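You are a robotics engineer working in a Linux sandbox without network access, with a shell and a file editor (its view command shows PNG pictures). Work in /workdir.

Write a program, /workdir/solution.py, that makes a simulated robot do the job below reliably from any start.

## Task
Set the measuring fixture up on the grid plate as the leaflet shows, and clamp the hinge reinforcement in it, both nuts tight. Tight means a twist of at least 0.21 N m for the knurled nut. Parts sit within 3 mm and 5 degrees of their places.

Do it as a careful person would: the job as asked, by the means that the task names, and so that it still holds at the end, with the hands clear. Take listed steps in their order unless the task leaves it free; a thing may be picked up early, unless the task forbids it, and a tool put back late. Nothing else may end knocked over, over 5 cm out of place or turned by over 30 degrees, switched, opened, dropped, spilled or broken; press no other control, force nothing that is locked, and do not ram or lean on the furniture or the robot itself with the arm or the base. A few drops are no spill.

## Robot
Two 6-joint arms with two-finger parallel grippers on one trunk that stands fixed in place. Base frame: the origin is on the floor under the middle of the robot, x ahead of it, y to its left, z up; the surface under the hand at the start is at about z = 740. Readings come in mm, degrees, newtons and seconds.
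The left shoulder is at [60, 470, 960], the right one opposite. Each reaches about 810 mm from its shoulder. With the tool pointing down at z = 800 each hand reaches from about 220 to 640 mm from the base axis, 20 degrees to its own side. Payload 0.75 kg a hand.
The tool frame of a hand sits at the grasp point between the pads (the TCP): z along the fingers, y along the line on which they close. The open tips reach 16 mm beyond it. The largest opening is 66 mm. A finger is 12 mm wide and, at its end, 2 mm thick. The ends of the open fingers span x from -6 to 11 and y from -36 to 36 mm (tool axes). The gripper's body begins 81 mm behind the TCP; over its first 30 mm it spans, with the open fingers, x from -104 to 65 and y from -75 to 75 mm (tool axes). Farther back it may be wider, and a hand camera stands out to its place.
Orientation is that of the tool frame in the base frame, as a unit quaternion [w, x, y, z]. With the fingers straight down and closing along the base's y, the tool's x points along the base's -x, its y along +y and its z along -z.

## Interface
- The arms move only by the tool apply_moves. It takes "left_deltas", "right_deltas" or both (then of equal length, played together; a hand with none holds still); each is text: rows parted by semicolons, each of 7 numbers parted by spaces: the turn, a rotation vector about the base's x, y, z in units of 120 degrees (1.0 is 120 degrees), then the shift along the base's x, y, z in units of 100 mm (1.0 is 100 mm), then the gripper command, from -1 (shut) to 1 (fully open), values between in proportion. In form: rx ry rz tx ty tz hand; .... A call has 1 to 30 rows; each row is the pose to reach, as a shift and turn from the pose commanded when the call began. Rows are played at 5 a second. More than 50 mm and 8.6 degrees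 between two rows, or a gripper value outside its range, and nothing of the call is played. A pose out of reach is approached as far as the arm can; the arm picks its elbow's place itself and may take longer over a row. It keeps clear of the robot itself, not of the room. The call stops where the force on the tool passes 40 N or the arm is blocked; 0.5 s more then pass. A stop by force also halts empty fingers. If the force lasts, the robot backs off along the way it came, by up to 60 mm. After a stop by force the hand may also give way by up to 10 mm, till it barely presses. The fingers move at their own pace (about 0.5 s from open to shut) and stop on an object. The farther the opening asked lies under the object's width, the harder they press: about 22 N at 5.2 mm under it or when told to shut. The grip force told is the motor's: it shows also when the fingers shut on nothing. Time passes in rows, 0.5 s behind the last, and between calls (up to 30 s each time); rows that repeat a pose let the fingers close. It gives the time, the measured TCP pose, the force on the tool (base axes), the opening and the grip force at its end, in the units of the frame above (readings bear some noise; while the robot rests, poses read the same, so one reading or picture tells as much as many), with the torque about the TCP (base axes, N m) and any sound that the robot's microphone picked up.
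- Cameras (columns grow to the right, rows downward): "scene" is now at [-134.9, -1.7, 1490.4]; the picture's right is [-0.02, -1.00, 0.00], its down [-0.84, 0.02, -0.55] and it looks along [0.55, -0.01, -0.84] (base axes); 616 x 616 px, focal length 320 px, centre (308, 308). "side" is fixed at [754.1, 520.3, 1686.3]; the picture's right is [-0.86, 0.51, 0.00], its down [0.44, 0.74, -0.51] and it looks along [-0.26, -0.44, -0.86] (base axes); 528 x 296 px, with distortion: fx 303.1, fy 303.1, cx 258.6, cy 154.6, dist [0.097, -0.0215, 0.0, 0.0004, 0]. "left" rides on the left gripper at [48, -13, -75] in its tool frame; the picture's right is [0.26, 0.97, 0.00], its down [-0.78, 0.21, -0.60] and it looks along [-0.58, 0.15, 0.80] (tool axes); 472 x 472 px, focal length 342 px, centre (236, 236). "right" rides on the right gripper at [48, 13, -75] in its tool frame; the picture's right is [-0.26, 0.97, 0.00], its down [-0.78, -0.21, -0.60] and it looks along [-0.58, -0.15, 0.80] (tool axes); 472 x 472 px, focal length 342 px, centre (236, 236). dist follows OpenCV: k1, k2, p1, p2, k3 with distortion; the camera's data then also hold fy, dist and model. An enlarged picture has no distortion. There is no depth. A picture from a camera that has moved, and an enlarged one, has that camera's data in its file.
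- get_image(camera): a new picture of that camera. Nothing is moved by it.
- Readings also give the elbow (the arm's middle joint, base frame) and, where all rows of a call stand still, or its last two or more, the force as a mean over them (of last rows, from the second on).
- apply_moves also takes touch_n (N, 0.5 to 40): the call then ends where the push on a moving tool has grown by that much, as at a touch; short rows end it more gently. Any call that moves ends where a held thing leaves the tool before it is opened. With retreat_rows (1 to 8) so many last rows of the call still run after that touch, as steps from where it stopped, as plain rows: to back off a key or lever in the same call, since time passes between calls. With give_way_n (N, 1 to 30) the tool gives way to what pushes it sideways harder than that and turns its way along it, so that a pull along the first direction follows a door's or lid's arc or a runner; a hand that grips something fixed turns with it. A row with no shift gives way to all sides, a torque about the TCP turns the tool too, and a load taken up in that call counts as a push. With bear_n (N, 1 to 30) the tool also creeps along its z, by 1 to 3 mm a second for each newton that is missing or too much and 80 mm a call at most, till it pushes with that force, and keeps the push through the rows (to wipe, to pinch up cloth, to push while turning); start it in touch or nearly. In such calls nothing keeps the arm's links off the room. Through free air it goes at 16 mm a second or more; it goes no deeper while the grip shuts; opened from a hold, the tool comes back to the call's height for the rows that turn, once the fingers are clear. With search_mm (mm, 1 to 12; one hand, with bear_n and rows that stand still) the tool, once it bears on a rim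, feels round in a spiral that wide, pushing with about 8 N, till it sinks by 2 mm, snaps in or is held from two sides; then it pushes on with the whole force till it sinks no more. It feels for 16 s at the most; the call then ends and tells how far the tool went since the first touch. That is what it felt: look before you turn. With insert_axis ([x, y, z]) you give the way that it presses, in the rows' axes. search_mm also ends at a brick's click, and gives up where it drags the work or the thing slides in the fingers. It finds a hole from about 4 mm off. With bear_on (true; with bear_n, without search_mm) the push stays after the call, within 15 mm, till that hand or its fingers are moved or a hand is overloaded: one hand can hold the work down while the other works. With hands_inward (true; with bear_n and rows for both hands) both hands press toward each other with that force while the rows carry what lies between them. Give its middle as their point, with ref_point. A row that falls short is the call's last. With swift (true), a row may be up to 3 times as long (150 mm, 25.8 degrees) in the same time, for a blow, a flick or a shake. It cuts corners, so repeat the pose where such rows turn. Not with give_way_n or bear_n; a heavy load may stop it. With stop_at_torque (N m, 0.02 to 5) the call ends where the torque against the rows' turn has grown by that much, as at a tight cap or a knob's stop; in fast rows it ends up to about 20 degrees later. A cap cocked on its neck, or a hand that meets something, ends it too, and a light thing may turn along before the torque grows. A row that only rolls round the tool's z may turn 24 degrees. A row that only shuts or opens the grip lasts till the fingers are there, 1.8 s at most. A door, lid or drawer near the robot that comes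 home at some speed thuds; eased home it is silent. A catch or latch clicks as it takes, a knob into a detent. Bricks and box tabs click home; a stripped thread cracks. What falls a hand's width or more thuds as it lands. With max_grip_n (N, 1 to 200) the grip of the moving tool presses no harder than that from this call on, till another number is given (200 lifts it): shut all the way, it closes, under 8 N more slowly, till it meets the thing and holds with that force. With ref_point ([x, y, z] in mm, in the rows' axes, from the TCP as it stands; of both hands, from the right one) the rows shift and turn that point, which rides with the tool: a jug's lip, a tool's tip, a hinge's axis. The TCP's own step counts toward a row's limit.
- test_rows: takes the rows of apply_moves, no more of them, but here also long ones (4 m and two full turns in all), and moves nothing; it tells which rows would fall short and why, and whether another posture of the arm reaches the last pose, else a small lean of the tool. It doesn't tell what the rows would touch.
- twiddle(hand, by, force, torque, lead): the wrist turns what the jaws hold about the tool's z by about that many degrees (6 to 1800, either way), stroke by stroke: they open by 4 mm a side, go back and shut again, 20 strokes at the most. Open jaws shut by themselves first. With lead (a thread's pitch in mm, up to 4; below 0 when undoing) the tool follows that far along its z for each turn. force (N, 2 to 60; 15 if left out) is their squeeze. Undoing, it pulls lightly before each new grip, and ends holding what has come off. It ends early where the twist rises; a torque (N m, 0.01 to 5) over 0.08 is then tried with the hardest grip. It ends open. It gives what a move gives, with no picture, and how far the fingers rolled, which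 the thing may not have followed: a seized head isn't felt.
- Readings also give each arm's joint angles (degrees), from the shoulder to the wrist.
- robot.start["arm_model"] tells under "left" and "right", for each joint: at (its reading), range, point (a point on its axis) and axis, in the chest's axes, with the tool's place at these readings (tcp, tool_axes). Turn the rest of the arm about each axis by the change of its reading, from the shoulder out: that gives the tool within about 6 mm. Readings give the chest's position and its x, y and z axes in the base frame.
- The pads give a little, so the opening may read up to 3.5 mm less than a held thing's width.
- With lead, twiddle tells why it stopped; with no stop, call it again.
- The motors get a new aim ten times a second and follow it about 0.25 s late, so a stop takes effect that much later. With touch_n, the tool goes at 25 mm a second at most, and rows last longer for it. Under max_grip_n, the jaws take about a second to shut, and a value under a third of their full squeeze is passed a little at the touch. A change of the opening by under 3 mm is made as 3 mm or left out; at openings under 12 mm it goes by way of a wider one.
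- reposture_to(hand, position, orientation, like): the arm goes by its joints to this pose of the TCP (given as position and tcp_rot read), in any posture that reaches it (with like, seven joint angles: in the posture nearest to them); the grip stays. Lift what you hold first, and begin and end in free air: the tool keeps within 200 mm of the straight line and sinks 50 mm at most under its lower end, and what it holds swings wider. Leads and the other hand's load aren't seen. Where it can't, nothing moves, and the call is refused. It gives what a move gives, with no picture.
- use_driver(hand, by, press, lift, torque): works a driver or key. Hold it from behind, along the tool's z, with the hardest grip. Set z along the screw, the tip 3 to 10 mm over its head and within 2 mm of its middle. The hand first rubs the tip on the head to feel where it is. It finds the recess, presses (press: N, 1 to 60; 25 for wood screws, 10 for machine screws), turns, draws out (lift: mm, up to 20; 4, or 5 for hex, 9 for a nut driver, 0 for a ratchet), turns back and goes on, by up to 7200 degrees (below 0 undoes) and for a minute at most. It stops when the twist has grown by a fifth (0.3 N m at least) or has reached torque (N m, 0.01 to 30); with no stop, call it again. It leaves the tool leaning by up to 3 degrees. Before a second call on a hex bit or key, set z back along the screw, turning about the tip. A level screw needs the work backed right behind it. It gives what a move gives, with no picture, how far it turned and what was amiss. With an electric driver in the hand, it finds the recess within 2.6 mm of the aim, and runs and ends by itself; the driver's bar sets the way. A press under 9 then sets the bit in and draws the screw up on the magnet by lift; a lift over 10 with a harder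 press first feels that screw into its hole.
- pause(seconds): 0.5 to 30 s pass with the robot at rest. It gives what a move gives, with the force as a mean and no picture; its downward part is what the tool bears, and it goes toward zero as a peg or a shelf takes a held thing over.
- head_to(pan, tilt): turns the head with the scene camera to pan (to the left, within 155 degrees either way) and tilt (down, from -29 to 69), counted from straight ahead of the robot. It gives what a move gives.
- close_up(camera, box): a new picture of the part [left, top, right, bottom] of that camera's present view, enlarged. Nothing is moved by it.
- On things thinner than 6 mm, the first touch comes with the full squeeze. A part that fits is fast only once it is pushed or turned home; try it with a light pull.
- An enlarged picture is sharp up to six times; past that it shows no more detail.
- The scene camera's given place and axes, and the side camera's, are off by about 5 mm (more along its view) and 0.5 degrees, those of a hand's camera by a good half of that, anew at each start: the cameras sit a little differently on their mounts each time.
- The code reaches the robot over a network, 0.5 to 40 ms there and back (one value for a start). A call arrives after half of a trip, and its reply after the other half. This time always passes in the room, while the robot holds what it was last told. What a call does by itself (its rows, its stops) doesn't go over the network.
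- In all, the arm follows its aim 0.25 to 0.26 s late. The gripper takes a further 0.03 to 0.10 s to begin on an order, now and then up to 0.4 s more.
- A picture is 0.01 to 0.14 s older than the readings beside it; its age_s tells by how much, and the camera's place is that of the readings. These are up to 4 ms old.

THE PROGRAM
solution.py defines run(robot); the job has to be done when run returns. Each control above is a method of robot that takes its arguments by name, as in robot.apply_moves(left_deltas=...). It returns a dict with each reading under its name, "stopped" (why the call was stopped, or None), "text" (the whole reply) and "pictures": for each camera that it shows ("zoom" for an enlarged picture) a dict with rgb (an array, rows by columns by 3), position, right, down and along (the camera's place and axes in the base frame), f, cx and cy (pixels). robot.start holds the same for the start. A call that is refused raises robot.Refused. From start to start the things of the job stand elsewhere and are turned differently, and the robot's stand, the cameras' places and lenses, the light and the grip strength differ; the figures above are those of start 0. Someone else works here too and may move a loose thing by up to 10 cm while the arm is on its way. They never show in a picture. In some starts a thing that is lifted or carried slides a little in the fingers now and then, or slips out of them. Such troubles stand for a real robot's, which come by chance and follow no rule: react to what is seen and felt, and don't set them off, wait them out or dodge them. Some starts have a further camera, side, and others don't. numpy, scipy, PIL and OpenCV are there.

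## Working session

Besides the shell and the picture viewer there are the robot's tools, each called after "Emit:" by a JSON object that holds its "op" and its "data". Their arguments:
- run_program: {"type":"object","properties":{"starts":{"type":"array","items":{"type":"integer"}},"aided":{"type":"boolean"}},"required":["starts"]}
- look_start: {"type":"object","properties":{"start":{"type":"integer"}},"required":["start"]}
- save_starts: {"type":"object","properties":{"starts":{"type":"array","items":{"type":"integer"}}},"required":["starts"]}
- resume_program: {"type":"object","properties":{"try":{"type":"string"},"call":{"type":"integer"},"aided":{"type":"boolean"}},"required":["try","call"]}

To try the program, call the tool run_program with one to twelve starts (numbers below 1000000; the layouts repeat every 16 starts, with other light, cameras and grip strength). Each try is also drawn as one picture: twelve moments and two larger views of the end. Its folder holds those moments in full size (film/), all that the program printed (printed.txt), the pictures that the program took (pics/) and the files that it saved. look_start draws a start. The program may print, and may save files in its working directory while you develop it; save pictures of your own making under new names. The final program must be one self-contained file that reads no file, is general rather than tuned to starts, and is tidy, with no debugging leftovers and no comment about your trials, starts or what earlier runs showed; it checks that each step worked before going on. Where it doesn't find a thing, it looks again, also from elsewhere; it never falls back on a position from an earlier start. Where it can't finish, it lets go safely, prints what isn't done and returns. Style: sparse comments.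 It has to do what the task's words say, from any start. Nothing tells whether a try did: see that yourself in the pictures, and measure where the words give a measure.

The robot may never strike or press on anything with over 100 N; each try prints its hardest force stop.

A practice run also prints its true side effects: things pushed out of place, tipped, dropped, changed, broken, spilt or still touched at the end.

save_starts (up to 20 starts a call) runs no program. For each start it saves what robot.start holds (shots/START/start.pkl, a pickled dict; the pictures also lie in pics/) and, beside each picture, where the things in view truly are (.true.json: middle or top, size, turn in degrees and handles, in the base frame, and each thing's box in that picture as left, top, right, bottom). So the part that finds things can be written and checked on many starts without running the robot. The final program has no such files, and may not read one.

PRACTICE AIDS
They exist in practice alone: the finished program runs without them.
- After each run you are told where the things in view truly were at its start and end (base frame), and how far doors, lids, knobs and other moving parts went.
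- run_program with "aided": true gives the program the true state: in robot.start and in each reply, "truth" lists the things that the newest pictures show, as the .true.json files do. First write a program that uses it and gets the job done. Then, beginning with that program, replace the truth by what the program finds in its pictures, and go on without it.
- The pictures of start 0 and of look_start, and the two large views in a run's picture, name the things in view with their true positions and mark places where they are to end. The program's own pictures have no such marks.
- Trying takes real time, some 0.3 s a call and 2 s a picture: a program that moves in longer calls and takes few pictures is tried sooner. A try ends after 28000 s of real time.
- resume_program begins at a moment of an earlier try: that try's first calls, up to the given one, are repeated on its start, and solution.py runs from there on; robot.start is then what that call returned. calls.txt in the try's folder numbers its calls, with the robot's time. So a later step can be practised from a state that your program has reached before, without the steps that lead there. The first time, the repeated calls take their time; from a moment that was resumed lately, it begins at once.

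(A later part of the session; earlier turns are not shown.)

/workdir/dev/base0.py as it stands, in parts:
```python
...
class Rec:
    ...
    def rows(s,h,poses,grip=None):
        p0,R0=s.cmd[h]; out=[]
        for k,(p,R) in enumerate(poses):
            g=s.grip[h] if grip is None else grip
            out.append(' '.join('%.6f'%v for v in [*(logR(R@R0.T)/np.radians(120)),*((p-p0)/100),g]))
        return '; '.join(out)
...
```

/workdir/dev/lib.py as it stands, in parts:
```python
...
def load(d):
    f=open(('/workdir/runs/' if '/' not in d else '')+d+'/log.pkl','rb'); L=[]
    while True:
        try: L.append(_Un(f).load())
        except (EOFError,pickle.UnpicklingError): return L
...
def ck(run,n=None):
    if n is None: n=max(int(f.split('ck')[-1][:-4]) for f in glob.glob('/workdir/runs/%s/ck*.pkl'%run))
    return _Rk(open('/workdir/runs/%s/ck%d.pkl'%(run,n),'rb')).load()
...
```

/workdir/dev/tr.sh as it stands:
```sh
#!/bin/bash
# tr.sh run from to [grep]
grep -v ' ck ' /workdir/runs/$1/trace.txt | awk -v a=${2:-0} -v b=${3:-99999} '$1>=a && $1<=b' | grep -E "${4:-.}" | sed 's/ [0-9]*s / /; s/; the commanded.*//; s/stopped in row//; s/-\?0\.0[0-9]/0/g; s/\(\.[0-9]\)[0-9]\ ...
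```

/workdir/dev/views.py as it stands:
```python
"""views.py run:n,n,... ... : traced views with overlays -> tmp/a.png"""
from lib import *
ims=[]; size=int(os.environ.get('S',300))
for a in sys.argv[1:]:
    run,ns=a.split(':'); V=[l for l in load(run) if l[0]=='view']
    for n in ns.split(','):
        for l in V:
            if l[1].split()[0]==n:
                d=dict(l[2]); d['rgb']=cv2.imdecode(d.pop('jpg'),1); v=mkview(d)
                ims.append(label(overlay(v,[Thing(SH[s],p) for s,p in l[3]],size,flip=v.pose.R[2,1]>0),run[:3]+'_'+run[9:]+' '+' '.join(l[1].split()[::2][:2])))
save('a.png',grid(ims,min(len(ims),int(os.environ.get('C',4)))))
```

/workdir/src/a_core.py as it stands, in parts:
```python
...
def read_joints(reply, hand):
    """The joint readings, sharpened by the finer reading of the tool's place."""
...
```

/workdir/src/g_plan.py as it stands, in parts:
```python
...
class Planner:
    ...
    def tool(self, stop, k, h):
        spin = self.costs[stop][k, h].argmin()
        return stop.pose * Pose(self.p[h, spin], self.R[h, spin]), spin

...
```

```bash
cd /workdir && cat src/f_find.py
```

```text
# ---------------------------------------------------------------- finding things

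# Log colour against the plate's grey (red over green, blue over green, brightness), and its scatter.
TONES = {"gold": ((0.2, -0.85, -0.75), (0.08, 0.2, 0.4)), "brass": ((0.2, -0.87, -0.75), (0.08, 0.2, 0.45)),
         "red": ((0.88, -0.2, -0.95), (0.22, 0.1, 0.42)), "blue": ((-0.43, 0.37, -0.85), (0.13, 0.16, 0.4)),
         "orange": ((0.62, -0.9, -0.58), (0.15, 0.3, 0.33)), "black": ((-0.07, -0.14, -1.62), (0.09, 0.11, 0.35)),
         "white": ((0, -0.09, 0), (0.035, 0.06, 0.26)), "grey": ((-0.04, -0.06, -0.28), (0.06, 0.08, 0.25)),
         "dark": ((0, -0.04, -0.7), (0.04, 0.06, 0.22))}
TELLING = {GOLD: ["gold"], BLUE: ["blue"], PAD: ["red"], PIN: ["grey"], BLACK_SPACER: ["black"], WHITE_SPACER: ["white"],
           HINGE: ["dark", "grey"], FINGER: ["orange"], NUT: ["brass"], SPHERE: ["black", "white"]}
CLOSELY = (5, 5, 1, 0.5, 0.5, 5)
SEEN = 0.3


def tones(rgb):
    logs = np.log(np.asarray(rgb, np.float32) + 6)
    return np.stack([logs[..., 0] - logs[..., 1], logs[..., 2] - logs[..., 1], logs.mean(-1)], -1)


def plate_tone(view, plate):
    uv = view.project(plate(GRID[:3, 1:].reshape(-1, 3) + [25, 25, 0]))
    return np.median(tones(sample(view.rgb, uv[None]))[0][view.inside(uv)], axis=0)


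def table_tone(view, plate):
    """The table's colour against the plate's."""
    uv = view.project(plate(box(np.arange(-130, 140, 20), (-195, -185, -175, 175, 185, 195), (-20,))))
    return np.median(tones(sample(view.rgb, uv[None]))[0][view.inside(uv)], axis=0) - plate_tone(view, plate)


def likeness(tone, colour, shade=0.0):
    """From 0 to 1; a tone may be darker by shade at no cost."""
    mean, scatter = TONES[colour]
    miss = tone - mean
    miss[..., 2] += np.clip(-miss[..., 2], 0, shade)
    return 1 / (1 + (norm(miss / scatter) / 2.4) ** 8)


def colour_match(shape, pose, view, hiding=()):
    """How well the view has the shape's colours where this pose puts them, from 0 to 1."""
    points = pose(shape.patches)
    uv = view.project(points)
    shows = (~shape.blocks(shape.skin, pose.local(view.pose.p)) & view.inside(uv)
             & ~hidden(points, view.pose.p, hiding))
    tone = tones(sample(view.rgb, uv[None]))[0] - view.grey
    picks = [(colour, shows & (shape.colours == colour)) for colour in TELLING.get(shape, shape.colours[:1])]
    return min([np.percentile(likeness(tone[pick], colour, view.shade), 40)
                for colour, pick in picks if pick.sum() > 3] or [0])


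def bores_show(shape, pose, view, hiding=()):
    """1 if the bores that face the camera stand out from the faces around them, down to 0.5."""
    marks = [1.0]
    for mouth, out in shape.bores:
        if unit(pose.local(view.pose.p) - mouth) @ out > 0.3 and not hidden(pose([mouth + out]), view.pose.p, hiding)[0]:
            inner, outer = (tones(sample(view.rgb, view.project(pose(circle(r, mouth)))[None]))[0] for r in (2.5, 7.5))
            marks.append(np.clip(np.percentile(norm(inner - np.median(outer, axis=0)), 70) / 0.4, 0, 1))
    return 0.5 + 0.5 * min(marks)


def resting(shape, R, xy, level):
    """The pose with these axes in which the shape rests on a level, its middle over xy."""
    return Pose([*(np.asarray(xy)[:2] - (R @ shape.middle)[:2]), level - (shape.corners @ R[2]).min()], R)


def lying(shape):
    return ry(85.6 if shape is SPHERE else 90)


def stances(shape):
    """The ways in which a part can rest on a flat top."""
    if shape is HINGE:
        return [rz(yaw) for yaw in range(0, 360, 6)]
    if shape is FINGER:
        return [rz(yaw) @ R for yaw in range(0, 360, 10) for R in (np.eye(3), rx(90))]
    ends = [np.eye(3)] + [rx(180)] * (shape in (GOLD, BLUE, PAD, NUT))
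    return ends + [rz(yaw) @ lying(shape) for yaw in range(0, 180 if shape in REVERSIBLE else 360, 12)]


def level_under(point, things):
    """The height of the plate, rack or table under a point."""
    bases = [thing for thing in things if len(thing.shape.holes) and thing.distance(np.r_[point[:2], TABLE + 16]) < 0]
    return max([TABLE] + [thing.pose.p[2] + thing.shape.height for thing in bases])


def paint(mask, view, thing, grow, value):
    for solid in thing.shape.solids:
        points = thing.pose(solid.corners)
        if view.pose.local(points)[:, 2].min() > 5:
            hull = cv2.convexHull(view.project(points).round().astype(np.int32))
            cv2.fillConvexPoly(mask, hull, value)
            cv2.polylines(mask, [hull], True, value, max(1, int(2 * grow)))


def seeds(view, shapes, known):
    """Pixels at which something of a shape's colour stands out that no known thing accounts for."""
    scale = view.f / max(norm(view.on_level(view.size / 2, TABLE) - view.pose.p), 100)
    factor = min(1.0, 0.7 / scale)
    small = copy.copy(view)
    small.rgb = cv2.resize(view.rgb, None, fx=factor, fy=factor, interpolation=cv2.INTER_AREA)
    small.f, small.centre, scale = view.f * factor, (view.centre + 0.5) * factor - 0.5, scale * factor
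    tone = cv2.GaussianBlur(tones(small.rgb), (0, 0), 0.7)
    floor = small.on_level(np.dstack(np.meshgrid(np.arange(tone.shape[1]), np.arange(tone.shape[0]))), TABLE)
    free = ((floor[..., 0] > 205) & (floor[..., 0] < 930) & (abs(floor[..., 1]) < 740)).astype(np.uint8)
    tops = np.zeros_like(free)
    for thing in known:
        paint(free, small, thing, 2.5 * scale, 0)
    for thing in known:
        if len(thing.shape.holes):
            corners = thing.shape.solids[0].corners
            rim = thing.pose(corners[corners[:, 2] == thing.shape.height] * [0.96, 0.97, 1])
            cv2.fillConvexPoly(tops, cv2.convexHull(small.project(rim).round().astype(np.int32)), 1)
            for hole in thing.pose(thing.shape.holes):
                cv2.fillConvexPoly(tops, small.project(circle(7, hole)).round().astype(np.int32), 0)
    for thing in known:
        if not len(thing.shape.holes):
            paint(tops, small, thing, 2.5 * scale, 0)
    ground = tones(cv2.medianBlur(small.rgb, int(45 * scale) | 1))
    unlike = norm((tone - view.grey - view.table) / [0.04, 0.05, 0.5])
    bare = cv2.erode((unlike < 1).astype(np.uint8), np.ones((7, 7)))
    table = np.zeros_like(free)
    if bare.any():
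        cv2.fillConvexPoly(table, cv2.convexHull(cv2.findNonZero(bare)), 1)
    odd = np.clip(unlike - 1, 0, 1) * free * table + np.clip(norm((tone - ground) / [0.06, 0.08, 0.07]) - 1, 0, 1) * tops
    for shape in shapes:
        blobs = cv2.GaussianBlur((odd * likeness(tone - view.grey, TELLING[shape][0])).astype(np.float32), (0, 0), 6 * scale)
        peaks = (blobs == cv2.dilate(blobs, np.ones((int(24 * scale) | 1,) * 2))) & (blobs > 0.2)
        for row, col in np.argwhere(peaks):
            yield shape, (np.array([col, row]) + 0.5) / factor - 0.5, blobs[row, col]


def upright_like(pose, shape, like):
    """The same pose of a turned part, spun about its own axis to be nearest to another."""
    if not isinstance(shape, Turned):
        return pose
    return Pose(pose.p, between(like.R[:, 2], pose.R[:, 2]) @ like.R)


def apart(shape, a, b):
    """The distance and the angle between two poses of a part."""
    return norm(a(shape.middle) - b(shape.middle)), norm(turn_of(upright_like(a, shape, b).R @ b.R.T))


def agree(shape, a, b):
    distance, angle = apart(shape, a, b)
    return distance < 2.5 and angle < 3.2


def judge(shape, pose, view, known, spread=(5, 5, 0.3, 0.2, 0.2, 5)):
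    """Sharpens a pose in a view, and rates it by edges and colour."""
    if isinstance(shape, Turned) and 45 < pose.lean < 135:
        spread = (*spread[:5], 8)
    part = chip(view, pose(shape.middle), shape.size + 6, 2.5 if shape.size > 60 else 5)
    near = [thing for thing in known if norm(thing.middle - pose(shape.middle)) < thing.shape.size + shape.size + 150]
    pose, score, _ = refine(shape, pose, [part], spread, near)
    score *= max(colour_match(shape, pose, part, near), view.glare) * bores_show(shape, pose, part, near)
    return Thing(shape, pose, score, depth=PEGS[shape] if in_hole(shape, pose) else 0)


def find_near(thing, view, known, reach):
    """The thing as a close view shows it, within reach of where it was."""
    pose = slide(thing.shape, thing.pose, chip(view, thing.middle, thing.shape.size + reach, 1.6), reach, known)[1]
    return judge(thing.shape, judge(thing.shape, pose, view, known).pose, view, known, CLOSELY)


def key_point(shape):
    return shape.skin[shape.colours == TELLING[shape][0]].mean(0)


def explain(shape, pixel, view, known):
    """The best pose of a shape whose key point shows at about this pixel."""
    key = key_point(shape)
    centre = view.on_level(pixel, PLATE_TOP)
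    near = [thing for thing in known if thing.distance(centre) < shape.size + 70]
    part, found = chip(view, centre, 1.3 * shape.size + 25, 1.0 if shape is HINGE else 1.6), []
    for level, R in itertools.product({TABLE, level_under(view.on_level(pixel, PLATE_TOP + 12), near)}, stances(shape)):
        pose = resting(shape, R, centre, level)
        pose = pose.shifted(view.on_level(pixel, pose(key)[2]) - pose(key))
        score, pose = slide(shape, pose, part, 10 + 0.15 * shape.size, near)
        if abs(level_under(pose(shape.middle), near) - level) < 1:
            found.append((score, pose))
    for hole in np.vstack([thing.pose(thing.shape.holes) for thing in known]) if shape in PEGS else ():
        pose = Pose(hole - UP * PEGS[shape])
        if norm(view.on_level(pixel, pose(key)[2]) - pose(key)) < 20:
            score, pose = slide(shape, pose, part, 2, near)
            found.append((score + 0.1, pose))
    found = [(score * bores_show(shape, pose, part) * (1 if pose.lean < 5 else 0.85), pose) for score, pose in found]
    best = [(score, pose) for score, pose in sorted(found, key=lambda item: -item[0])[:12]
            if in_hole(shape, pose) or not any(overlaps(Thing(shape, pose), other, 5) for other in near)][:4]
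    if shape is HINGE:
        best = [max((slide(shape, pose.nudged([0, 0, 0, 0, 0, yaw]), part, 5, near) for yaw in range(-4, 5)),
                    key=lambda item: item[0]) for _, pose in best[:2]]
    rated = [judge(shape, pose, view, known) for score, pose in best if score > 0.7 * best[0][0] > 0.12]
    return max(rated, key=lambda thing: thing.score - 0.08 * (thing.pose.lean > 5), default=Thing(shape, Pose(), 0.0))


def in_hole(shape, pose):
    return shape in PEGS and pose.lean < 8 and abs(pose.p[2] + PEGS[shape] - PLATE_TOP - 1) < 3


def overlaps(a, b, depth=2.5):
    return (norm(a.middle - b.middle) < a.shape.size + b.shape.size
            and min(a.distance(b.pose(b.shape.skin)).min(), b.distance(a.pose(a.shape.skin)).min()) < -depth)


def discover(views, wanted, known, least=0.33):
    """Finds the wanted shapes (a list with repeats) among the known things."""
    wanted, found, rated = list(wanted), [], []
    starts = [(*seed, view) for view in views for seed in seeds(view, set(wanted), known)]
    for shape, pixel, _, view in sorted(starts, key=lambda start: (-start[0].size, -start[2])):
        point, sure = view.on_level(pixel, TABLE), [thing for thing, _ in rated if thing.score > 0.55]
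        margins = {v: min(*v.project(point), *(v.size - v.project(point))) / v.f for v in views}
        if (margins[view] > 0.5 * max(margins.values()) and not hidden(point[None], view.pose.p, sure)[0]
                and sum(thing.shape is shape and thing.score > 0.62 for thing in sure) < wanted.count(shape)):
            rated.append((explain(shape, pixel, view, known), view))
    while rated:
        thing, view = rated.pop(int(np.argmax([thing.score * thing.shape.size ** 0.1 for thing, _ in rated])))
        if thing.score < least or thing.shape not in wanted or any(overlaps(thing, other) for other in found):
            continue
        thing.score = min(thing.score, judge(thing.shape, thing.pose, view, known + found).score + 0.1)
        if thing.score >= least and share_shown(thing, view, known + found) > 0.3:
            found.append(thing)
            wanted.remove(thing.shape)
    return found


def share_shown(thing, view, hiding):
    """The share of a thing's outline that lies in the view and that nothing hides."""
    whole = thing.shape.edges(thing.pose.local(view.pose.p))
    points = np.vstack([part[0] for part in whole])
    points = thing.pose(points[~thing.shape.blocks(points, thing.pose.local(view.pose.p))])
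    return np.mean(view.inside(view.project(points), 3) & ~hidden(points, view.pose.p, hiding))


def locate(shape, near, view, reach, yaws):
    """Finds a big thing that stands within reach of a pose."""
    part = chip(view, near(shape.middle), shape.size + reach, 1.0)
    tried = [slide(shape, near * Pose(R=rz(yaw)), part, reach) for yaw in yaws]
    pose = max(tried, key=lambda item: item[0])[1]
    pose, score, _ = refine(shape, pose, [part], (10, 10, 0.3, 0.1, 0.1, 3))
    return Thing(shape, pose, score)
```

```bash
cd /workdir && dev/tr.sh 028_start25 0 9999 "TROUBLE|STOP|gone|=====" | head -50; cd dev; S=300 C=4 python3 views.py 028_start26:293,295,305,309,323 028_start23:189,208
```

```text
63 ===== gold column 2.1 ((left 35)) 0
93 ===== gold column 0.8 ((left 20)) 0
129 ===== blue column 5.5 ((left 15) (right 30)) 0
162 ===== blue column 1.0 ((right 30)) 0
201 ===== blue column 8.6 ((left 55)) 0
239 ===== rest pad 2.9 ((left 30)) 0
274 ===== rest pad 8.9 ((left 35) (right 20)) 0
307 ===== rest pad 2.0 ((right 20)) 0
343 ===== locating pin 1.4 ((left 20)) 0
378 ===== locating pin 8.6 ((left 50)) 0
405 ===== black spacer 2.9 ((left 40)) 0
441 ===== white spacer 1.9 ((right 35)) 0
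475 ===== hinge reinforcement 9.7 ((right 45) (right 45)) 0
501 ===== hinge reinforcement 2.8 ((right 45)) 0
529 TROUBLE the hinge reinforcement sticks
553 gone blue column [561 -104 778]
555 gone rest pad [561 45.7 790]
558 gone gold column [561 45.7 768]
560 gone rest pad [561 -104 810]
563 gone locating pin [511 -104 816]
608 TROUBLE no gold column was found
663 TROUBLE no gold column was found
717 TROUBLE no gold column was found
772 TROUBLE no gold column was found
828 TROUBLE no gold column was found
886 TROUBLE no gold column was found
940 TROUBLE no gold column was found
995 TROUBLE no gold column was found
1050 TROUBLE no gold column was found
1105 TROUBLE no gold column was found
1160 TROUBLE no gold column was found
1216 TROUBLE no gold column was found
1273 TROUBLE no gold column was found
1328 TROUBLE no gold column was found
1385 TROUBLE no gold column was found
1440 TROUBLE no gold column was found
1496 TROUBLE no gold column was found
1552 TROUBLE no gold column was found
```

View /workdir/tmp/a.png

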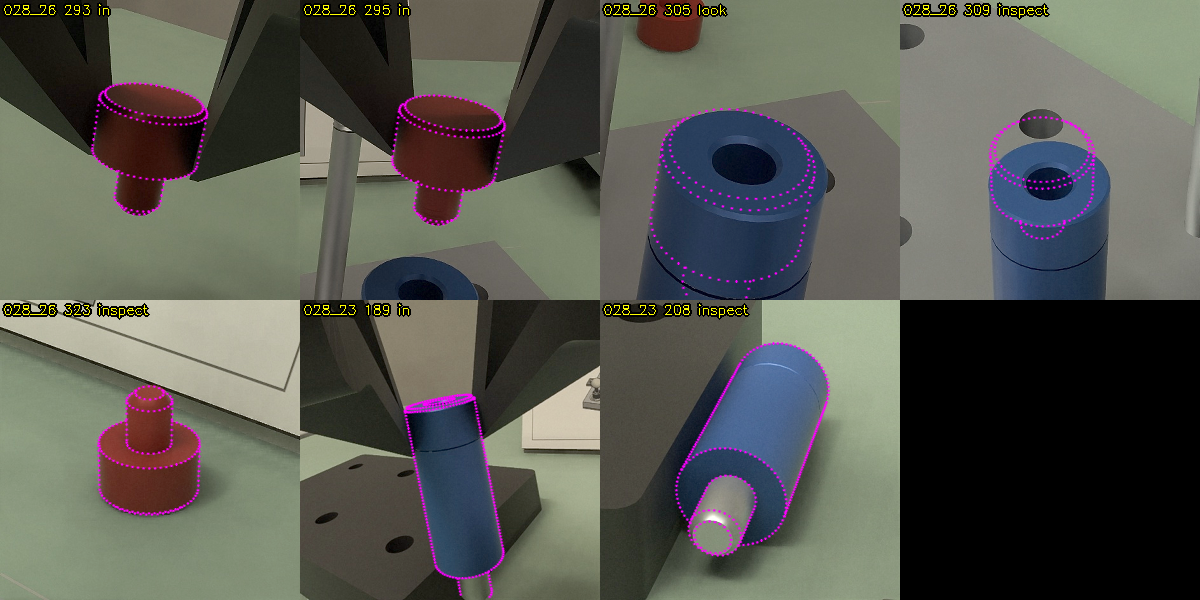

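```bash
cd /workdir && dev/tr.sh 028_start25 475 612 | grep -v settle | head -50; dev/tr.sh 028_start17 600 700 | grep -v settle | head -50; cd dev; S=400 C=3 python3 views.py 028_start25:509,514,516,531,541,555
```

```text
475 ===== hinge reinforcement 9.7 ((right 45) (right 45)) 0
477 look [0.6 0 -0.4] 0 0.5
480 look [0 0.1 -0.8] 0.1 0.6
486 grasp [4.0 -5.2 7.4] 43.8 30.1
489 in hand 0.6 [-1.1 0 -0.6] [0.2 -1.4 0]
491 in hand 0.6 [-0.4 0 -0.1] [0.3 0.4 0]
493 down [-0.3 -0.5 -0.5] 0 1.9
497 look [0.3 0.2 0.3] -0.2 0.4
501 ===== hinge reinforcement 2.8 ((right 45)) 0
503 look [0.4 0 -0.3] -0.2 0.5
506 look [-0.1 0.1 -0.3] 0 0.6
512 grasp [4.6 0.2 8.2] 23.7 29.9
515 in hand 0.6 [-0.3 0.2 -0.8] [-0.9 0 0.2]
517 in hand 0.8 [0.2 0 -0.6] [0.3 -0.6 0.4]
527 enter [0 0 0] [0 -1.0 -3.9] 0.5 2.5
529 home [1.6 0 8.7] 0.7 5.2 [3.6 2.0 -3.0]
529 TROUBLE the hinge reinforcement sticks
531 in hand 0.8 [0 0 0] [0 0 0]
533 in hand 0.8 [0 0 0] [0 0 0]
535 in hand 0.8 [0 0 0] [0.1 0.2 0]
537 in hand 0.8 [0 0 0] [0 0 0]
541 inspect hinge reinforcement [2.3 0 0] 0 0.2
553 gone blue column [561 -104 778]
555 inspect blue column [0.9 2.4 -6.1] 0 0.5
555 gone rest pad [561 45.7 790]
558 inspect rest pad [-1.4 2.3 -3.0] 0 0
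558 gone gold column [561 45.7 768]
560 inspect gold column [-2.5 3.5 3.0] 0.7 0
560 gone rest pad [561 -104 810]
563 inspect rest pad [-1.5 -4.3 0] 0.2 0
563 gone locating pin [511 -104 816]
565 inspect locating pin [-4.6 -1.5 -3.0] -0.7 0.1
565 found 1 0 ((locating pin [625 53.5 769] 90))
585 searched gold column [563 60.7 770] 0.2 0.2
594 searched gold column [565 53.4 771] 0.2 0.1
608 inspect locating pin [-2.6 0.5 0.1] -179.9 0.1
608 TROUBLE no gold column was found
607 enter [-1.3 -1.9 0] [0.6 -2.6 1.5] 0.7 6.3
609 in hand 0.6 [0 0 0] [0 0 0]
614 enter [-0.5 2.2 0] [1.1 2.1 4.8] 0.4 4.7
616 in hand 0.6 [0 0 0] [0 0 0]
623 enter [-2.2 -0.5 0] [-0.9 -1.2 5.4] 0.4 3.8
625 in hand 0.6 [0 0 0] [0 0 0]
633 enter [2.2 0.5 0] [3.9 0 -1.1] 0.2 6.2
635 in hand 0.6 [0 0 0] [0.1 0.3 0]
642 enter [0.5 -2.2 0] [2.2 -3.5 3.9] 0.5 4.2
644 in hand 0.6 [0 0 0] [0 0 0]
644 TROUBLE the hinge reinforcement does not go in
646 in hand 0.6 [0 0 0] [0 0 0]
648 in hand 0.7 [0 0 0] [0 0 0]
650 down [1.3 3.7 0.1] 0.8 2.6
654 look [0.4 3.7 0.8] -0.2 0.7
659 ===== hinge reinforcement 1.0 ((left 5)) 0
661 look [0.7 0 -0.4] 0.1 0.8
664 look [0 0.1 -1.3] 0 0.8
676 grasp [-2.5 -4.6 6.3] 43.7 33.0
679 in hand 0.8 [-0.2 0 -0.5] [-0.3 -0.3 0]
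681 in hand 0.7 [0 0 0] [0.1 0 0]
688 enter [0 0 0] [1.7 -0.2 1.3] 0.3 4.0
690 in hand 0.7 [0 0 0] [-0.2 0.6 -0.1]
```

```bash
cd /workdir && for r in runs/02[78]_*; do echo "$r: $(awk '/=====/{h=($4=="hinge")} h&&/ (grasp|enter|home|TROUBLE) /' $r/trace.txt | cut -d' ' -f3- | sed 's/enter \[[^]]*\]/e/; s/-\?0\.0[0-9]/0/g; s/\[[^]]*\]$//' | tr '\n' ';' | cut -c1-520)"; done; grep -n "def hinge_reinforcement" -A32 src/d_shapes.py; grep -n "^PIN\|^PAD\|^GOLD\|^BLUE\|^SPHERE\|^NUT\|^PEGS\|^FINGER\|^STUD\|SPACER =" -A1 src/d_shapes.py
```

```text
runs/027_start16: grasp [4.6 -0.2 7.4] 23.40 33.30;e [-0.2 0.5 -5.2] 0.97 0;home [-0.1 0.5 0.2] 0.98 0.25 ;TROUBLE the hinge reinforcement is not where it was;
runs/027_start28: grasp [-0.4 5.4 7.6] 43.50 33.10;TROUBLE the hinge reinforcement is not where it was;TROUBLE the hinge reinforcement is not where it was;TROUBLE the hinge reinforcement is not where it was;TROUBLE the hinge reinforcement is not where it was;TROUBLE the hinge reinforcement is not where it was;TROUBLE the hinge reinforcement is not where it was;TROUBLE the hinge reinforcement is not where it was;TROUBLE the hinge reinforcement is not where it was;TROUBLE the hinge reinforcement is not where it was;TROUBLE the hinge r
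runs/027_start3: 
runs/027_start30: grasp [0.2 6.5 7.2] 43.60 33.10;TROUBLE the hinge reinforcement is not where it was;TROUBLE the hinge reinforcement is not where it was;grasp [5.1 -0.3 8.6] 23.40 32.70;e [-0.6 0.6 -4.4] 1.05 0;home [-0.1 -0.6 0.1] 0.95 0.13 ;TROUBLE the hinge reinforcement is not where it was;
runs/027_start31: grasp [-1.4 -5.6 7.4] 43.50 33.00;e [0.8 0.1 1.0] 0.11 3.71;e [-0.4 -0.8 -6.3] 0.81 0;home [-0.6 -0.8 0.3] 0.65 0.33 ;
runs/027_start5: grasp [-2.4 -6.3 10.7] 43.80 27.60;e [-1.0 0.1 -4.3] 0.83 0.37;home [-0.6 -0.6 -0.7] 0.77 0.43 ;
runs/027_start6: 
runs/027_start8: grasp [3.1 -5.5 5.3] 43.50 22.70;grasp [4.2 -6.3 5.8] 43.80 22.70;TROUBLE the left arm was stopped on its way;grasp [0.8 -6.8 7.7] 43.80 23.10;e [1.3 -1.5 -1.2] 0.16 5.99;e [-0.6 0.9 -4.5] 0.72 0;home [1.0 -0.5 -1.9] 0.36 1.17 ;
runs/028_start17: grasp [-8.9 0.2 17.7] 23.40 33.10;TROUBLE the right hand was stopped;grasp [0.7 -5.1 7.2] 43.70 33.10;grasp [-1.9 0.7 5.9] 23.40 33.00;e [1.6 -1.2 3.6] 0.48 4.70;e [-0.9 0.4 -0.9] 0.40 4.43;e [1.0 -1.2 -3.2] 0.53 4.72;e [1.1 0.7 0.1] 0.50 5.59;e [-0.2 -0.1 4.5] 0.41 4.62;e [3.4 -0.4 3.5] 0.51 4.21;e [4.0 -3.5 1.6] 0.82 5.20;e [0 0.9 4.2] 0.43 4.13;e [2.8 -2.3 -1.3] 0.76 6.42;e [1.3 2.1 -1.1] 0.49 6.14;e [0.6 -2.6 1.5] 0.77 6.35;e [1.1 2.1 4.8] 0.44 4.79;e [-0.9 -1.2 5.4] 0.43 3.80;e [3.9 0 -1.1] 0.28 6.24;e [2.2 -3
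runs/028_start18: grasp [-1.7 -0.5 7.4] 23.40 33.00;grasp [-8.7 0.9 11.9] 23.40 33.10;TROUBLE the left arm was stopped on its way;grasp [4.5 -0.3 6.5] 23.40 33.00;e [1.1 -0.9 3.2] 0.17 4.98;e [-0.6 0.7 0.4] 0.35 4.93;e [0.6 -0.5 -0.2] 0.48 4.21;e [0.6 1.4 0] 0.23 4.43;e [-1.3 -0.4 -4.1] 1.01 0.36;home [1.0 -1.8 0] 0.35 4.24 ;
runs/028_start20: TROUBLE the hinge reinforcement is not where it was;grasp [1.5 -4.9 7.8] 43.70 22.70;grasp [0.7 -5.7 7.1] 43.70 23.10;e [0.5 -1.1 -0.4] 0.20 5.87;e [-0.2 0.2 -1.1] 0.10 5.76;e [0.6 0.3 -7.0] 0.80 0;home [2.2 -0.3 -0.2] 0.64 0.79 ;
runs/028_start23: 
runs/028_start25: grasp [4.0 -5.2 7.4] 43.80 30.10;grasp [4.6 0.2 8.2] 23.70 29.90;e [0 -1.0 -3.9] 0.58 2.52;home [1.6 0 8.7] 0.72 5.22 ;TROUBLE the hinge reinforcement sticks;TROUBLE no gold column was found;TROUBLE no gold column was found;TROUBLE no gold column was found;TROUBLE no gold column was found;TROUBLE no gold column was found;TROUBLE no gold column was found;TROUBLE no gold column was found;TROUBLE no gold column was found;TROUBLE no gold column was found;TROUBLE no gold column was found;TROUBLE no gold column was found
runs/028_start26: 
145:def hinge_reinforcement():
146-    """In the plate's axes when it is in place; z counts from the underside of its low part."""
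147-    bends = [(100, 0), (-25, 0), (-45, 20), (-100, 20)]
148-    solids = [Solid([(x, y, z + dz) for x in xs for y, z in pair for dz in (0, top)])
149-              for pair in zip(bends, bends[1:]) for xs, top in (((-43, 43), 2), ((-43, -41), 10))]
150-    block = [np.vstack([circle(3, (9 * a, 6 + 19 * b, z), 3, start, start + 90)
151-                        for a, b, start in ((1, 1, 0), (-1, 1, 90), (-1, -1, 180), (1, -1, 270))] + [[[12, 25, z]]])
152-             for z in (2, 18)]
153-    lines = [np.array([(x, y, z + dz) for y, z in bends], float) for x, dz in ((43, 0), (43, 2), (-43, 0), (-43, 10))]
154-    lines += [np.array([(-43, y, z + dz), (43, y, z + dz)], float) for y, z in bends[::3] for dz in (0, 2)]
155-    slot = np.vstack([circle(5.3, (-25, -73.5, 22), 12, 0, 180), circle(5.3, (-25, -76.5, 22), 12, 180, 360)])
156-    lines += block + [slot, circle(5.3, (-25, 75, 2))] + [circle(3.8, (0, y, 18)) for y in (-5, 17)]
157-    return Shape("hinge reinforcement", solids + [Solid(np.vstack(block), "dark")], lines, 2.0)
158-
159-
160-def rack(name, xs, ys, border):
161-    corners = box((-border[0], border[0]), (-border[1], border[1]), (0, 22))
162-    lines = [loop(*corners[[k, k + 2, k + 6, k + 4]]) for k in (0, 1)]
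163-    holes = box(xs, ys, (22,))
164-    return Shape(name, [Solid(corners, "black")], lines + [circle(5.8, hole) for hole in holes], 3.0, holes=holes)
165-
166-
167-GOLD, BLUE = column("gold column", "gold", 44), column("blue column", "blue", 64)
168-PAD = Turned("rest pad", [("red", drum(4, 0, 10, 1.5)), ("red", drum(9, 10, 20, 0, 0.8))])
169-PIN = Turned("locating pin", [("grey", drum(4, 0, 10, 1.5)), ("grey", drum(9, 10, 20)),
170-                              ("grey", [(5, 20), (5, 23), (1.5, 33)])])
171-SPHERE = Turned("reference sphere", [("black", drum(5, 0, 14, 1.5)), ("black", drum(9, 14, 32, 0, 1)),
172-                                     ("black", drum(4, 32, 48))], ball=(12.5, 59))
173-BLACK_SPACER, WHITE_SPACER = sleeve("black spacer", "black", 10, 42, 0.5), sleeve("white spacer", "white", 10, 62, 0.5)
174-NUT = Turned("knurled nut", [("brass", drum(9, 0, 4)), ("brass", drum(14, 4, 15.7))], [(5, 15.7), (5, 0)])
175-FINGER, HINGE = clamp_finger(), hinge_reinforcement()
176-RACKS = {rack("wide rack", (-30, 30), (-60, 0, 60), (55, 85)): (60, 300),
177-         rack("narrow rack", (0,), (-75, -25, 25, 75), (20, 95)): (-70, 300)}
167:GOLD, BLUE = column("gold column", "gold", 44), column("blue column", "blue", 64)
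168:PAD = Turned("rest pad", [("red", drum(4, 0, 10, 1.5)), ("red", drum(9, 10, 20, 0, 0.8))])
169:PIN = Turned("locating pin", [("grey", drum(4, 0, 10, 1.5)), ("grey", drum(9, 10, 20)),
170-                              ("grey", [(5, 20), (5, 23), (1.5, 33)])])
171:SPHERE = Turned("reference sphere", [("black", drum(5, 0, 14, 1.5)), ("black", drum(9, 14, 32, 0, 1)),
172-                                     ("black", drum(4, 32, 48))], ball=(12.5, 59))
173:BLACK_SPACER, WHITE_SPACER = sleeve("black spacer", "black", 10, 42, 0.5), sleeve("white spacer", "white", 10, 62, 0.5)
174:NUT = Turned("knurled nut", [("brass", drum(9, 0, 4)), ("brass", drum(14, 4, 15.7))], [(5, 15.7), (5, 0)])
175:FINGER, HINGE = clamp_finger(), hinge_reinforcement()
176-RACKS = {rack("wide rack", (-30, 30), (-60, 0, 60), (55, 85)): (60, 300),
--
181:PEGS = {GOLD: 14, BLUE: 14, SPHERE: 14, PAD: 10, PIN: 10}
182-REVERSIBLE = (BLACK_SPACER, WHITE_SPACER, FINGER)
183:STUDS = {"left": GRID[3, 1] + UP * 62, "right": GRID[3, 4] + UP * 82}
184-PLATE = Shape("plate", [Solid(box((-100, 100), (-150, 150), (-20, 0))), Solid(box((-11, 11), (-172, 172), (-20, -8)))],
--
187:STUD = Turned("stud", [("grey", [(4, -82), (4, 0)])])
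188-JAW = Shape("jaw", [Solid(np.vstack([box((x0, x1), (0, thick), (z,)) for z, x0, x1, thick in (
```

View /workdir/tmp/a.png

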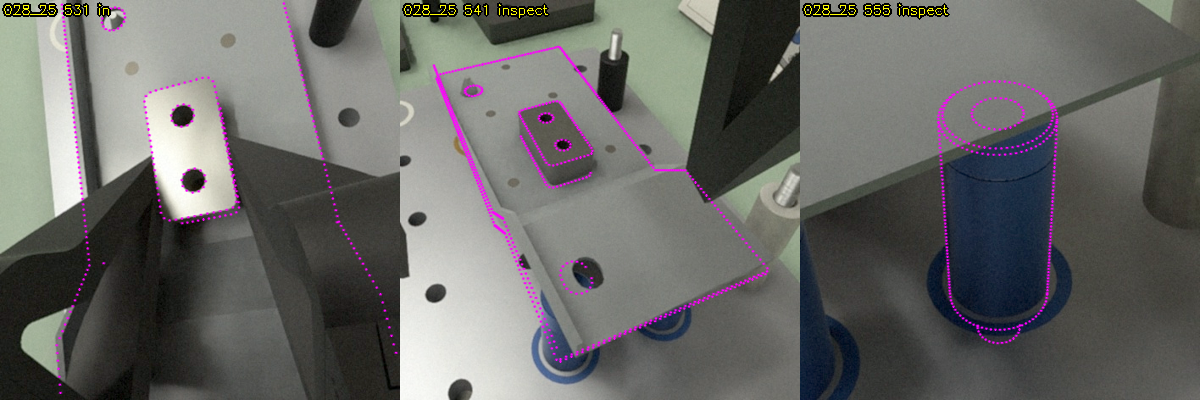

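```bash
cd /workdir && dev/tr.sh 028_start25 378 405; cat > dev/q1.py <<'E'
"""q1.py run from to hand: calls with joints and force"""
from lib import *
run,a,b,hand=sys.argv[1],int(sys.argv[2]),int(sys.argv[3]),sys.argv[4]
cal=ck(run).cell.rig.calibration
for l in load(run):
    if l[0] in('apply_moves','reposture_to') and a<=l[3]<=b:
        q=read_joints(l[2],hand); rows=l[1].get(hand+'_deltas','').split(';'); last=np.array(rows[-1].split(),float) if rows[0] else np.zeros(7)
        print(l[3],len(rows),'cmd',np.round(last[3:6]*100,1),'q',np.round(q,1),'p',np.round(cal.tool(hand,q).p,1),'F',np.round(l[2][hand+'_wrist_force']),'STOP' if l[2]['stopped'] else '')
E
cd dev; python3 q1.py 028_start17 530 562 right; python3 q1.py 028_start17 396 415 right;  S=300 C=4 python3 views.py 028_start25:390,392,401,565
```

```text
378 ===== locating pin 8.6 ((left 50)) 0
380 look [0 0.2 -0.2] -0.1 0.7
383 look [0.2 -0.5 -0.4] 0.1 0.8
385 settle [-0.5 -0.8 0.2]
387 grasp [0.8 -0.7 12.7] 16.5 29.7
390 in hand 0.7 [1.1 0.1 -1.3] [0.1 0.5 -0.1]
392 in hand 0.7 [0 0 0] [-0.2 0.3 0.2]
394 settle [0.6 0 0]
396 enter [0 0 0] [0 -0.6 -4.2] 0.1 1.0
398 home [0 -0.5 0.2] 0.1 0.1 [-8.9 12.6 5.2]
401 look [-0.6 0.6 0] 1.1 0.8
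405 ===== black spacer 2.9 ((left 40)) 0
530 1 cmd [0. 0. 0.] q [-14.7 -31.4 126.5  -0.   84.7   0.3] p [ 241.8 -521.9 1020.8] F [ 1.  0. -0.] 
531 1 cmd [0. 0. 0.] q [-14.7 -31.4 126.5  -0.   84.7   0.3] p [ 241.8 -521.9 1020.8] F [1. 0. 0.] 
532 1 cmd [0. 0. 0.] q [-14.7 -31.4 126.5   0.   84.7   0.3] p [ 241.8 -521.9 1020.8] F [ 1.  0. -0.] 
533 1 cmd [0. 0. 0.] q [-14.7 -31.4 126.5   0.   84.7   0.3] p [ 241.8 -521.9 1020.8] F [ 0. -1. -0.] 
534 1 cmd [0. 0. 0.] q [-14.7 -31.4 126.5   0.   84.7   0.3] p [ 241.8 -521.9 1020.8] F [ 0. -1. -0.] 
535 1 cmd [0. 0. 0.] q [-14.7 -31.4 126.5   0.   84.7   0.3] p [ 241.8 -521.9 1020.8] F [ 1.  0. -1.] 
537 1 cmd [0. 0. 0.] q [-14.7 -31.4 126.5   0.   84.7   0.3] p [ 241.8 -521.9 1020.9] F [ 1.  0. -0.] 
538 1 cmd [0. 0. 0.] q [-14.7 -31.4 126.5   0.   84.7   0.3] p [ 241.8 -521.9 1020.9] F [1. 0. 0.] 
539 1 cmd [0. 0. 0.] q [-14.7 -31.4 126.5   0.   84.7   0.3] p [ 241.8 -521.9 1020.9] F [1. 0. 0.] 
540 1 cmd [0. 0. 0.] q [-14.7 -31.4 126.5   0.   84.7   0.3] p [ 241.8 -521.9 1020.9] F [-0.  0. -1.] 
541 1 cmd [0. 0. 0.] q [-14.7 -31.4 126.5  -0.   84.7   0.3] p [ 241.7 -521.9 1020.9] F [-0.  0. -1.] 
542 1 cmd [0. 0. 0.] q [-14.7 -31.4 126.5  -0.   84.7   0.3] p [ 241.7 -521.9 1020.9] F [ 1. -0. -1.] 
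543 1 cmd [0. 0. 0.] q [-14.7 -31.4 126.5  -0.   84.7   0.3] p [ 241.7 -521.9 1020.9] F [ 0.  1. -0.] 
544 1 cmd [0. 0. 0.] q [-14.7 -31.4 126.5  -0.   84.7   0.3] p [ 241.7 -521.9 1020.9] F [ 1. -0.  0.] 
546 1 cmd [0. 0. 0.] q [-14.7 -31.4 126.5  -0.   84.7   0.3] p [ 241.7 -521.9 1020.9] F [ 0.  0. -1.] 
547 1 cmd [0. 0. 0.] q [-14.7 -31.4 126.5  -0.   84.7   0.3] p [ 241.7 -521.9 1020.9] F [ 1.  0. -0.] 
548 1 cmd [0. 0. 0.] q [-14.7 -31.4 126.5  -0.   84.7   0.3] p [ 241.7 -521.9 1020.9] F [ 1.  0. -0.] 
549 1 cmd [0. 0. 0.] q [-14.7 -31.4 126.5  -0.   84.7   0.3] p [ 241.7 -521.9 1020.9] F [1. 1. 0.] 
550 1 cmd [0. 0. 0.] q [-14.7 -31.4 126.5  -0.   84.7   0.3] p [ 241.7 -521.9 1020.9] F [-0. -1.  1.] 
551 1 cmd [0. 0. 0.] q [-14.7 -31.4 126.5  -0.   84.7   0.3] p [ 241.7 -521.9 1020.9] F [1. 0. 0.] 
552 1 cmd [0. 0. 0.] q [-14.7 -31.4 126.5  -0.   84.7   0.3] p [ 241.7 -521.9 1020.9] F [ 1. -1.  1.] 
553 1 cmd [0. 0. 0.] q [-14.7 -31.4 126.5  -0.   84.7   0.3] p [ 241.7 -521.9 1020.9] F [ 0.  0. -1.] 
554 1 cmd [0. 0. 0.] q [-14.7 -31.4 126.5  -0.   84.7   0.3] p [ 241.7 -521.9 1020.9] F [ 1.  1. -1.] 
555 1 cmd [0. 0. 0.] q [-14.7 -31.4 126.5  -0.   84.7   0.3] p [ 241.7 -521.9 1020.9] F [ 1. -0. -0.] 
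556 1 cmd [0. 0. 0.] q [-14.7 -31.4 126.5  -0.   84.7   0.3] p [ 241.7 -521.9 1021. ] F [ 0.  0. -0.] 
557 1 cmd [0. 0. 0.] q [-14.7 -31.4 126.5  -0.   84.7   0.3] p [ 241.7 -521.9 1021. ] F [ 0. -0. -1.] 
558 1 cmd [0. 0. 0.] q [-14.7 -31.4 126.5  -0.   84.7   0.3] p [ 241.7 -521.9 1021. ] F [ 1. -1.  0.] 
559 1 cmd [0. 0. 0.] q [-14.7 -31.4 126.5  -0.   84.7   0.3] p [ 241.7 -521.9 1021. ] F [ 0. -0. -0.] 
560 1 cmd [0. 0. 0.] q [-14.8 -31.4 126.5   0.   84.7   0.2] p [ 241.7 -521.9 1021. ] F [2. 1. 1.] 
562 1 cmd [0. 0. 0.] q [-14.8 -31.4 126.5   0.   84.7   0.2] p [ 241.7 -521.9 1021. ] F [ 1.  0. -0.] 
397 2 cmd [ 8.  -1.3 -9.3] q [ 43.3  60.9  54.3 -44.9  48.   81.2] p [ 597.5 -119.3  772.6] F [-20. -18.   6.] 
398 4 cmd [ 5.9 -0.8 -6.6] q [ 42.8  62.6  52.4 -44.6  48.   80.6] p [ 602.8 -121.4  764.6] F [-15. -14.   6.] 
399 2 cmd [ 1.8 -0.4 -2.2] q [ 42.5  62.9  52.2 -44.5  47.5  80.2] p [ 604.6 -122.4  762.4] F [-19. -16.   8.] 
400 4 cmd [0. 0. 0.] q [ 42.4  63.4  51.4 -44.5  47.7  80. ] p [ 606.7 -121.9  761.8] F [-0.  1.  4.] 
401 2 cmd [ 4.8  2.9 33.7] q [ 42.4  63.2  51.5 -44.   48.   79.7] p [ 605.5 -122.5  762.4] F [ 20.  20. -14.] 
402 2 cmd [-1.7 -1.2 14.5] q [ 42.4  62.6  52.  -42.8  49.3  78.5] p [ 601.3 -125.7  763.7] F [ 3.  4. -1.] STOP
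403 1 cmd [0. 0. 0.] q [ 42.4  62.6  52.  -42.8  49.3  78.5] p [ 601.2 -125.9  763.7] F [-12. -12.  -1.] 
404 5 cmd [ 0.4 -0.  35.8] q [ 42.4  61.5  53.  -41.7  50.6  77.4] p [ 596.7 -129.5  767.9] F [-0. -1. -1.] STOP
405 1 cmd [0. 0. 0.] q [ 42.4  61.5  52.8 -41.3  51.   76.9] p [ 595.8 -130.   768. ] F [-7. -6. -1.] 
406 4 cmd [ 0.5  0.1 31.5] q [ 42.4  60.1  54.1 -40.8  51.4  76. ] p [ 593.2 -131.8  774.6] F [ 15.  13. -14.] 
408 29 cmd [-310.6  269.   -28.5] q [ 43.4  55.4  62.6 -41.3  51.   77.9] p [ 567.7 -141.1  777.8] F [-17. -16.   2.] STOP
410 1 cmd [0. 0. 0.] q [ 43.3  55.9  62.  -40.9  51.2  77.6] p [ 568.5 -141.5  774.9] F [ 9.  9. -6.] 
411 28 cmd [-242.   241.6   -6.8] q [ 43.4  55.3  64.2 -40.   52.6  76.1] p [ 557.  -151.1  767.6] F [-16. -15.   1.] STOP
413 1 cmd [0. 0. 0.] q [ 43.4  55.4  64.1 -40.1  52.5  76.2] p [ 557.4 -150.7  767.5] F [ 8.  7. -4.] 
414 30 cmd [-231.4  251.4    4.6] q [ 43.6  49.5  68.3 -37.8  56.3  72.7] p [ 541.6 -161.2  800.7] F [-15. -15.   1.] STOP
415 2 cmd [ 0.   0.  -4.5] q [ 43.6  50.   68.1 -38.   55.9  73.1] p [ 542.5 -160.5  797. ] F [-11. -10.   2.] 
```

View /workdir/tmp/a.png

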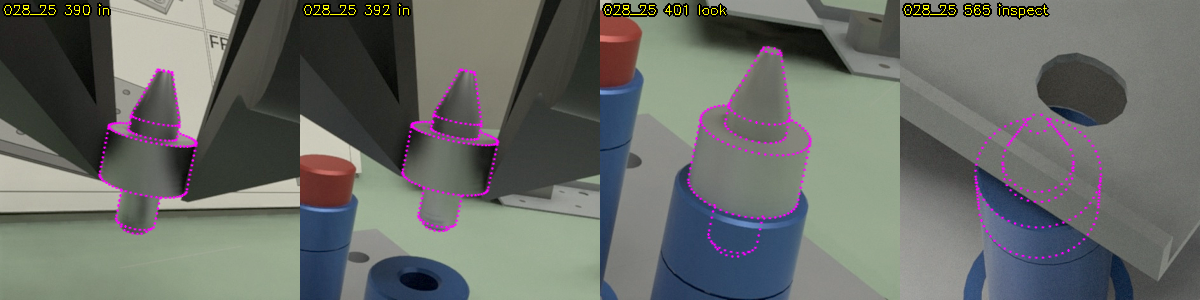

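```bash
cd /workdir/dev; python3 q1.py 028_start17 528 550 left | cut -c1-150; python3 q1.py 028_start25 516 540 right; ls -la --time-style=full-iso ../runs/028_start*/trace.txt ../runs/028_start*/ck6*.pkl | awk '{print $7,$9}' | grep -E "trace|ck6.\.pkl"
```

```text
528 3 cmd [ 4.1  1.1 24.1] q [ 30.7  46.3  60.7   4.4  69.8 -64. ] p [530.1 169.  841.2] F [ -2.   1. -14.] 
530 1 cmd [-4.3 -1.3 -6.1] q [ 30.7  46.3  60.9   4.4  69.6 -63.9] p [529.3 168.8 840.5] F [ 24. -14.  -7.] 
531 2 cmd [ 0.3 -0.2 -8.9] q [ 30.7  46.2  61.5   4.5  68.5 -63.9] p [530.7 168.5 838.4] F [ 19. -11.  -4.] 
532 1 cmd [-2.7 -0.3  8.7] q [ 31.1  46.1  61.8   4.4  68.8 -63.8] p [527.  166.7 838.3] F [ 24. -14.  -9.] 
533 1 cmd [ 2.6  1.2 -8.8] q [ 31.   46.   62.1   4.4  68.1 -64. ] p [528.2 167.4 837.2] F [ 19. -11.  -6.] 
534 2 cmd [ 0.   0.  -4.5] q [ 30.9  46.   62.2   4.4  67.8 -64. ] p [529.2 167.1 837.4] F [ 6. -3. -2.] 
535 2 cmd [ 4.1  0.7 19.6] q [ 30.6  46.   61.3   4.4  69.3 -64.1] p [530.2 170.1 841.5] F [ -4.   2. -12.] 
537 1 cmd [ 0.9 -2.  -1.8] q [ 30.6  45.9  60.9   4.4  69.3 -64.2] p [532.  169.4 844.3] F [ -8.   4. -10.] 
538 3 cmd [ -7.    4.2 -38.3] q [ 30.6  47.3  61.4   4.2  68.5 -64.2] p [530.1 170.8 828.7] F [-5.  3.  0.] 
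539 3 cmd [ 6.4 -5.6 38.3] q [ 30.7  47.3  59.6   4.4  70.3 -64.1] p [531.3 167.9 837.3] F [  0.   2. -13.] 
540 2 cmd [ -1.7   1.  -13. ] q [ 30.7  47.2  60.4   4.3  69.1 -64. ] p [531.5 168.  833.8] F [ 24. -13.  -6.] 
541 2 cmd [-1.8  0.5  8.8] q [ 30.8  46.9  60.6   4.3  69.7 -64.1] p [529.3 168.9 836. ] F [ 11.  -6. -11.] 
542 2 cmd [ 1.3 -0.8 -8.8] q [ 30.7  46.8  60.6   4.3  69.4 -64.1] p [530.5 168.4 836.6] F [-2.  1. -7.] 
543 2 cmd [ 0.   0.  -4.5] q [ 30.8  46.8  60.7   4.3  68.4 -64. ] p [532.8 166.8 836.3] F [ 18. -10.  -5.] 
544 2 cmd [-1.2  4.5 15.1] q [ 30.6  46.3  61.    4.3  69.2 -64.2] p [531.  170.  839.5] F [ 23. -14.  -9.] 
546 1 cmd [-0.2 -3.8 -1.8] q [ 30.7  46.2  61.1   4.3  69.4 -64.2] p [529.9 169.7 839.9] F [ -4.   3. -11.] 
547 2 cmd [ -4.    2.4 -34.1] q [ 30.8  47.   61.6   4.4  68.2 -64.1] p [529.6 168.6 830.7] F [ 5. -4.  2.] 
548 2 cmd [ 6.  -5.2 38.2] q [ 30.9  46.7  60.7   4.4  69.4 -64. ] p [529.3 167.  837.2] F [  1.   1. -13.] 
549 2 cmd [ -1.7   1.1 -13. ] q [ 30.9  46.7  60.7   4.5  68.8 -64. ] p [530.9 166.1 837.5] F [16. -9. -4.] 
550 1 cmd [-2.2  0.8  8.7] q [ 30.9  46.7  60.8   4.4  69.2 -64. ] p [529.6 166.6 837.7] F [ 17. -11.  -9.] 
516 23 cmd [196.4 284.5  55.6] q [30.6 54.6 55.4 48.8 57.1 96.6] p [536.8 -39.5 839.8] F [-23. -14.   0.] 
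518 1 cmd [ 2.3  1.4 20.1] q [30.7 54.6 56.3 49.8 56.2 94.8] p [536.  -39.1 836.2] F [ 24.  13. -10.] 
519 2 cmd [ -3.7  -2.2 -38. ] q [30.7 55.1 57.3 50.3 55.3 94.2] p [533.9 -40.4 825.9] F [-4. -3.  1.] 
520 3 cmd [ 6.6  5.3 42.6] q [30.8 55.  56.7 50.2 55.8 94.8] p [534.2 -38.7 830.3] F [ -1.  -0. -13.] 
521 2 cmd [ -2.4  -1.7 -37.9] q [30.8 55.9 56.1 50.2 55.5 94.3] p [535.5 -38.2 824.7] F [-21. -13.   1.] 
522 3 cmd [ 2.8  2.3 37.9] q [30.8 55.7 55.4 49.7 56.3 95.5] p [536.1 -37.3 830.2] F [  8.   5. -14.] 
523 2 cmd [ -0.9  -0.8 -13.3] q [30.9 55.6 55.3 50.  55.6 94.8] p [538.  -35.4 832.5] F [18. 10. -6.] 
524 2 cmd [-1.  -3.5  8.7] q [30.9 55.5 56.2 50.1 55.7 95.1] p [534.5 -37.2 827.7] F [ 16.  11. -13.] 
525 2 cmd [ 1.6  0.4 -8.8] q [30.8 55.5 56.5 50.2 55.2 94.3] p [536.  -38.1 827. ] F [ 22.  14. -10.] 
526 1 cmd [ 0.   0.  -1.9] q [30.8 55.4 56.6 50.3 55.  94.1] p [536.4 -38.  827.1] F [17. 10. -8.] 
527 1 cmd [ 0.  0. -2.] q [30.8 55.4 56.9 50.6 54.7 93.7] p [536.1 -38.2 825.6] F [17. 10. -8.] 
528 1 cmd [ 0.   0.  -3.6] q [30.8 55.4 56.9 50.6 54.6 93.5] p [536.6 -37.9 826.1] F [ 7.  3. -7.] 
529 2 cmd [ 0.   0.  -4.5] q [30.8 55.4 56.9 50.9 54.2 93. ] p [537.5 -37.4 826.7] F [ 4.  2. -3.] 
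530 3 cmd [ 0.7  0.4 23.4] q [30.8 55.  56.8 49.9 55.1 94.3] p [536.1 -39.  829.5] F [  6.   4. -13.] 
532 3 cmd [-1.4 -1.6 -0.2] q [30.8 54.8 56.6 49.  55.7 95. ] p [535.2 -40.3 830.8] F [ 11.   6. -14.] 
534 2 cmd [-0.9 -1.3 -0.1] q [30.8 54.6 56.5 48.4 56.2 95.8] p [534.6 -41.2 832.4] F [ -2.   0. -12.] 
536 2 cmd [-0.6 -1.  -0.1] q [30.8 54.5 56.  47.6 57.2 96.7] p [533.8 -41.8 835.2] F [ -6.  -2. -10.] 
538 2 cmd [ 0.   0.  -4.5] q [30.8 54.3 55.8 47.7 56.8 96.5] p [536.1 -41.  838.6] F [19. 12. -8.] 
539 2 cmd [0. 0. 0.] q [30.8 54.3 55.8 48.5 56.8 96. ] p [536.1 -39.5 840.2] F [11.  7. -5.] 
540 30 cmd [-45.5 -87.   38.7] q [ 36.3  38.8  60.6   5.6  75.2 -48.1] p [ 496.3 -124.6  910.1] F [4. 2. 6.] 
20:51:08.275525146 ../runs/028_start17/trace.txt
20:08:44.510070423 ../runs/028_start18/ck62.pkl
20:48:51.519520148 ../runs/028_start18/trace.txt
20:08:47.606984688 ../runs/028_start20/ck62.pkl
21:08:27.311563122 ../runs/028_start20/trace.txt
20:09:34.195433990 ../runs/028_start23/ck66.pkl
20:17:11.179450692 ../runs/028_start23/trace.txt
20:08:36.361610779 ../runs/028_start25/ck63.pkl
21:36:36.819624872 ../runs/028_start25/trace.txt
20:09:00.210401877 ../runs/028_start26/ck61.pkl
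20:18:39.591453923 ../runs/028_start26/trace.txt
```

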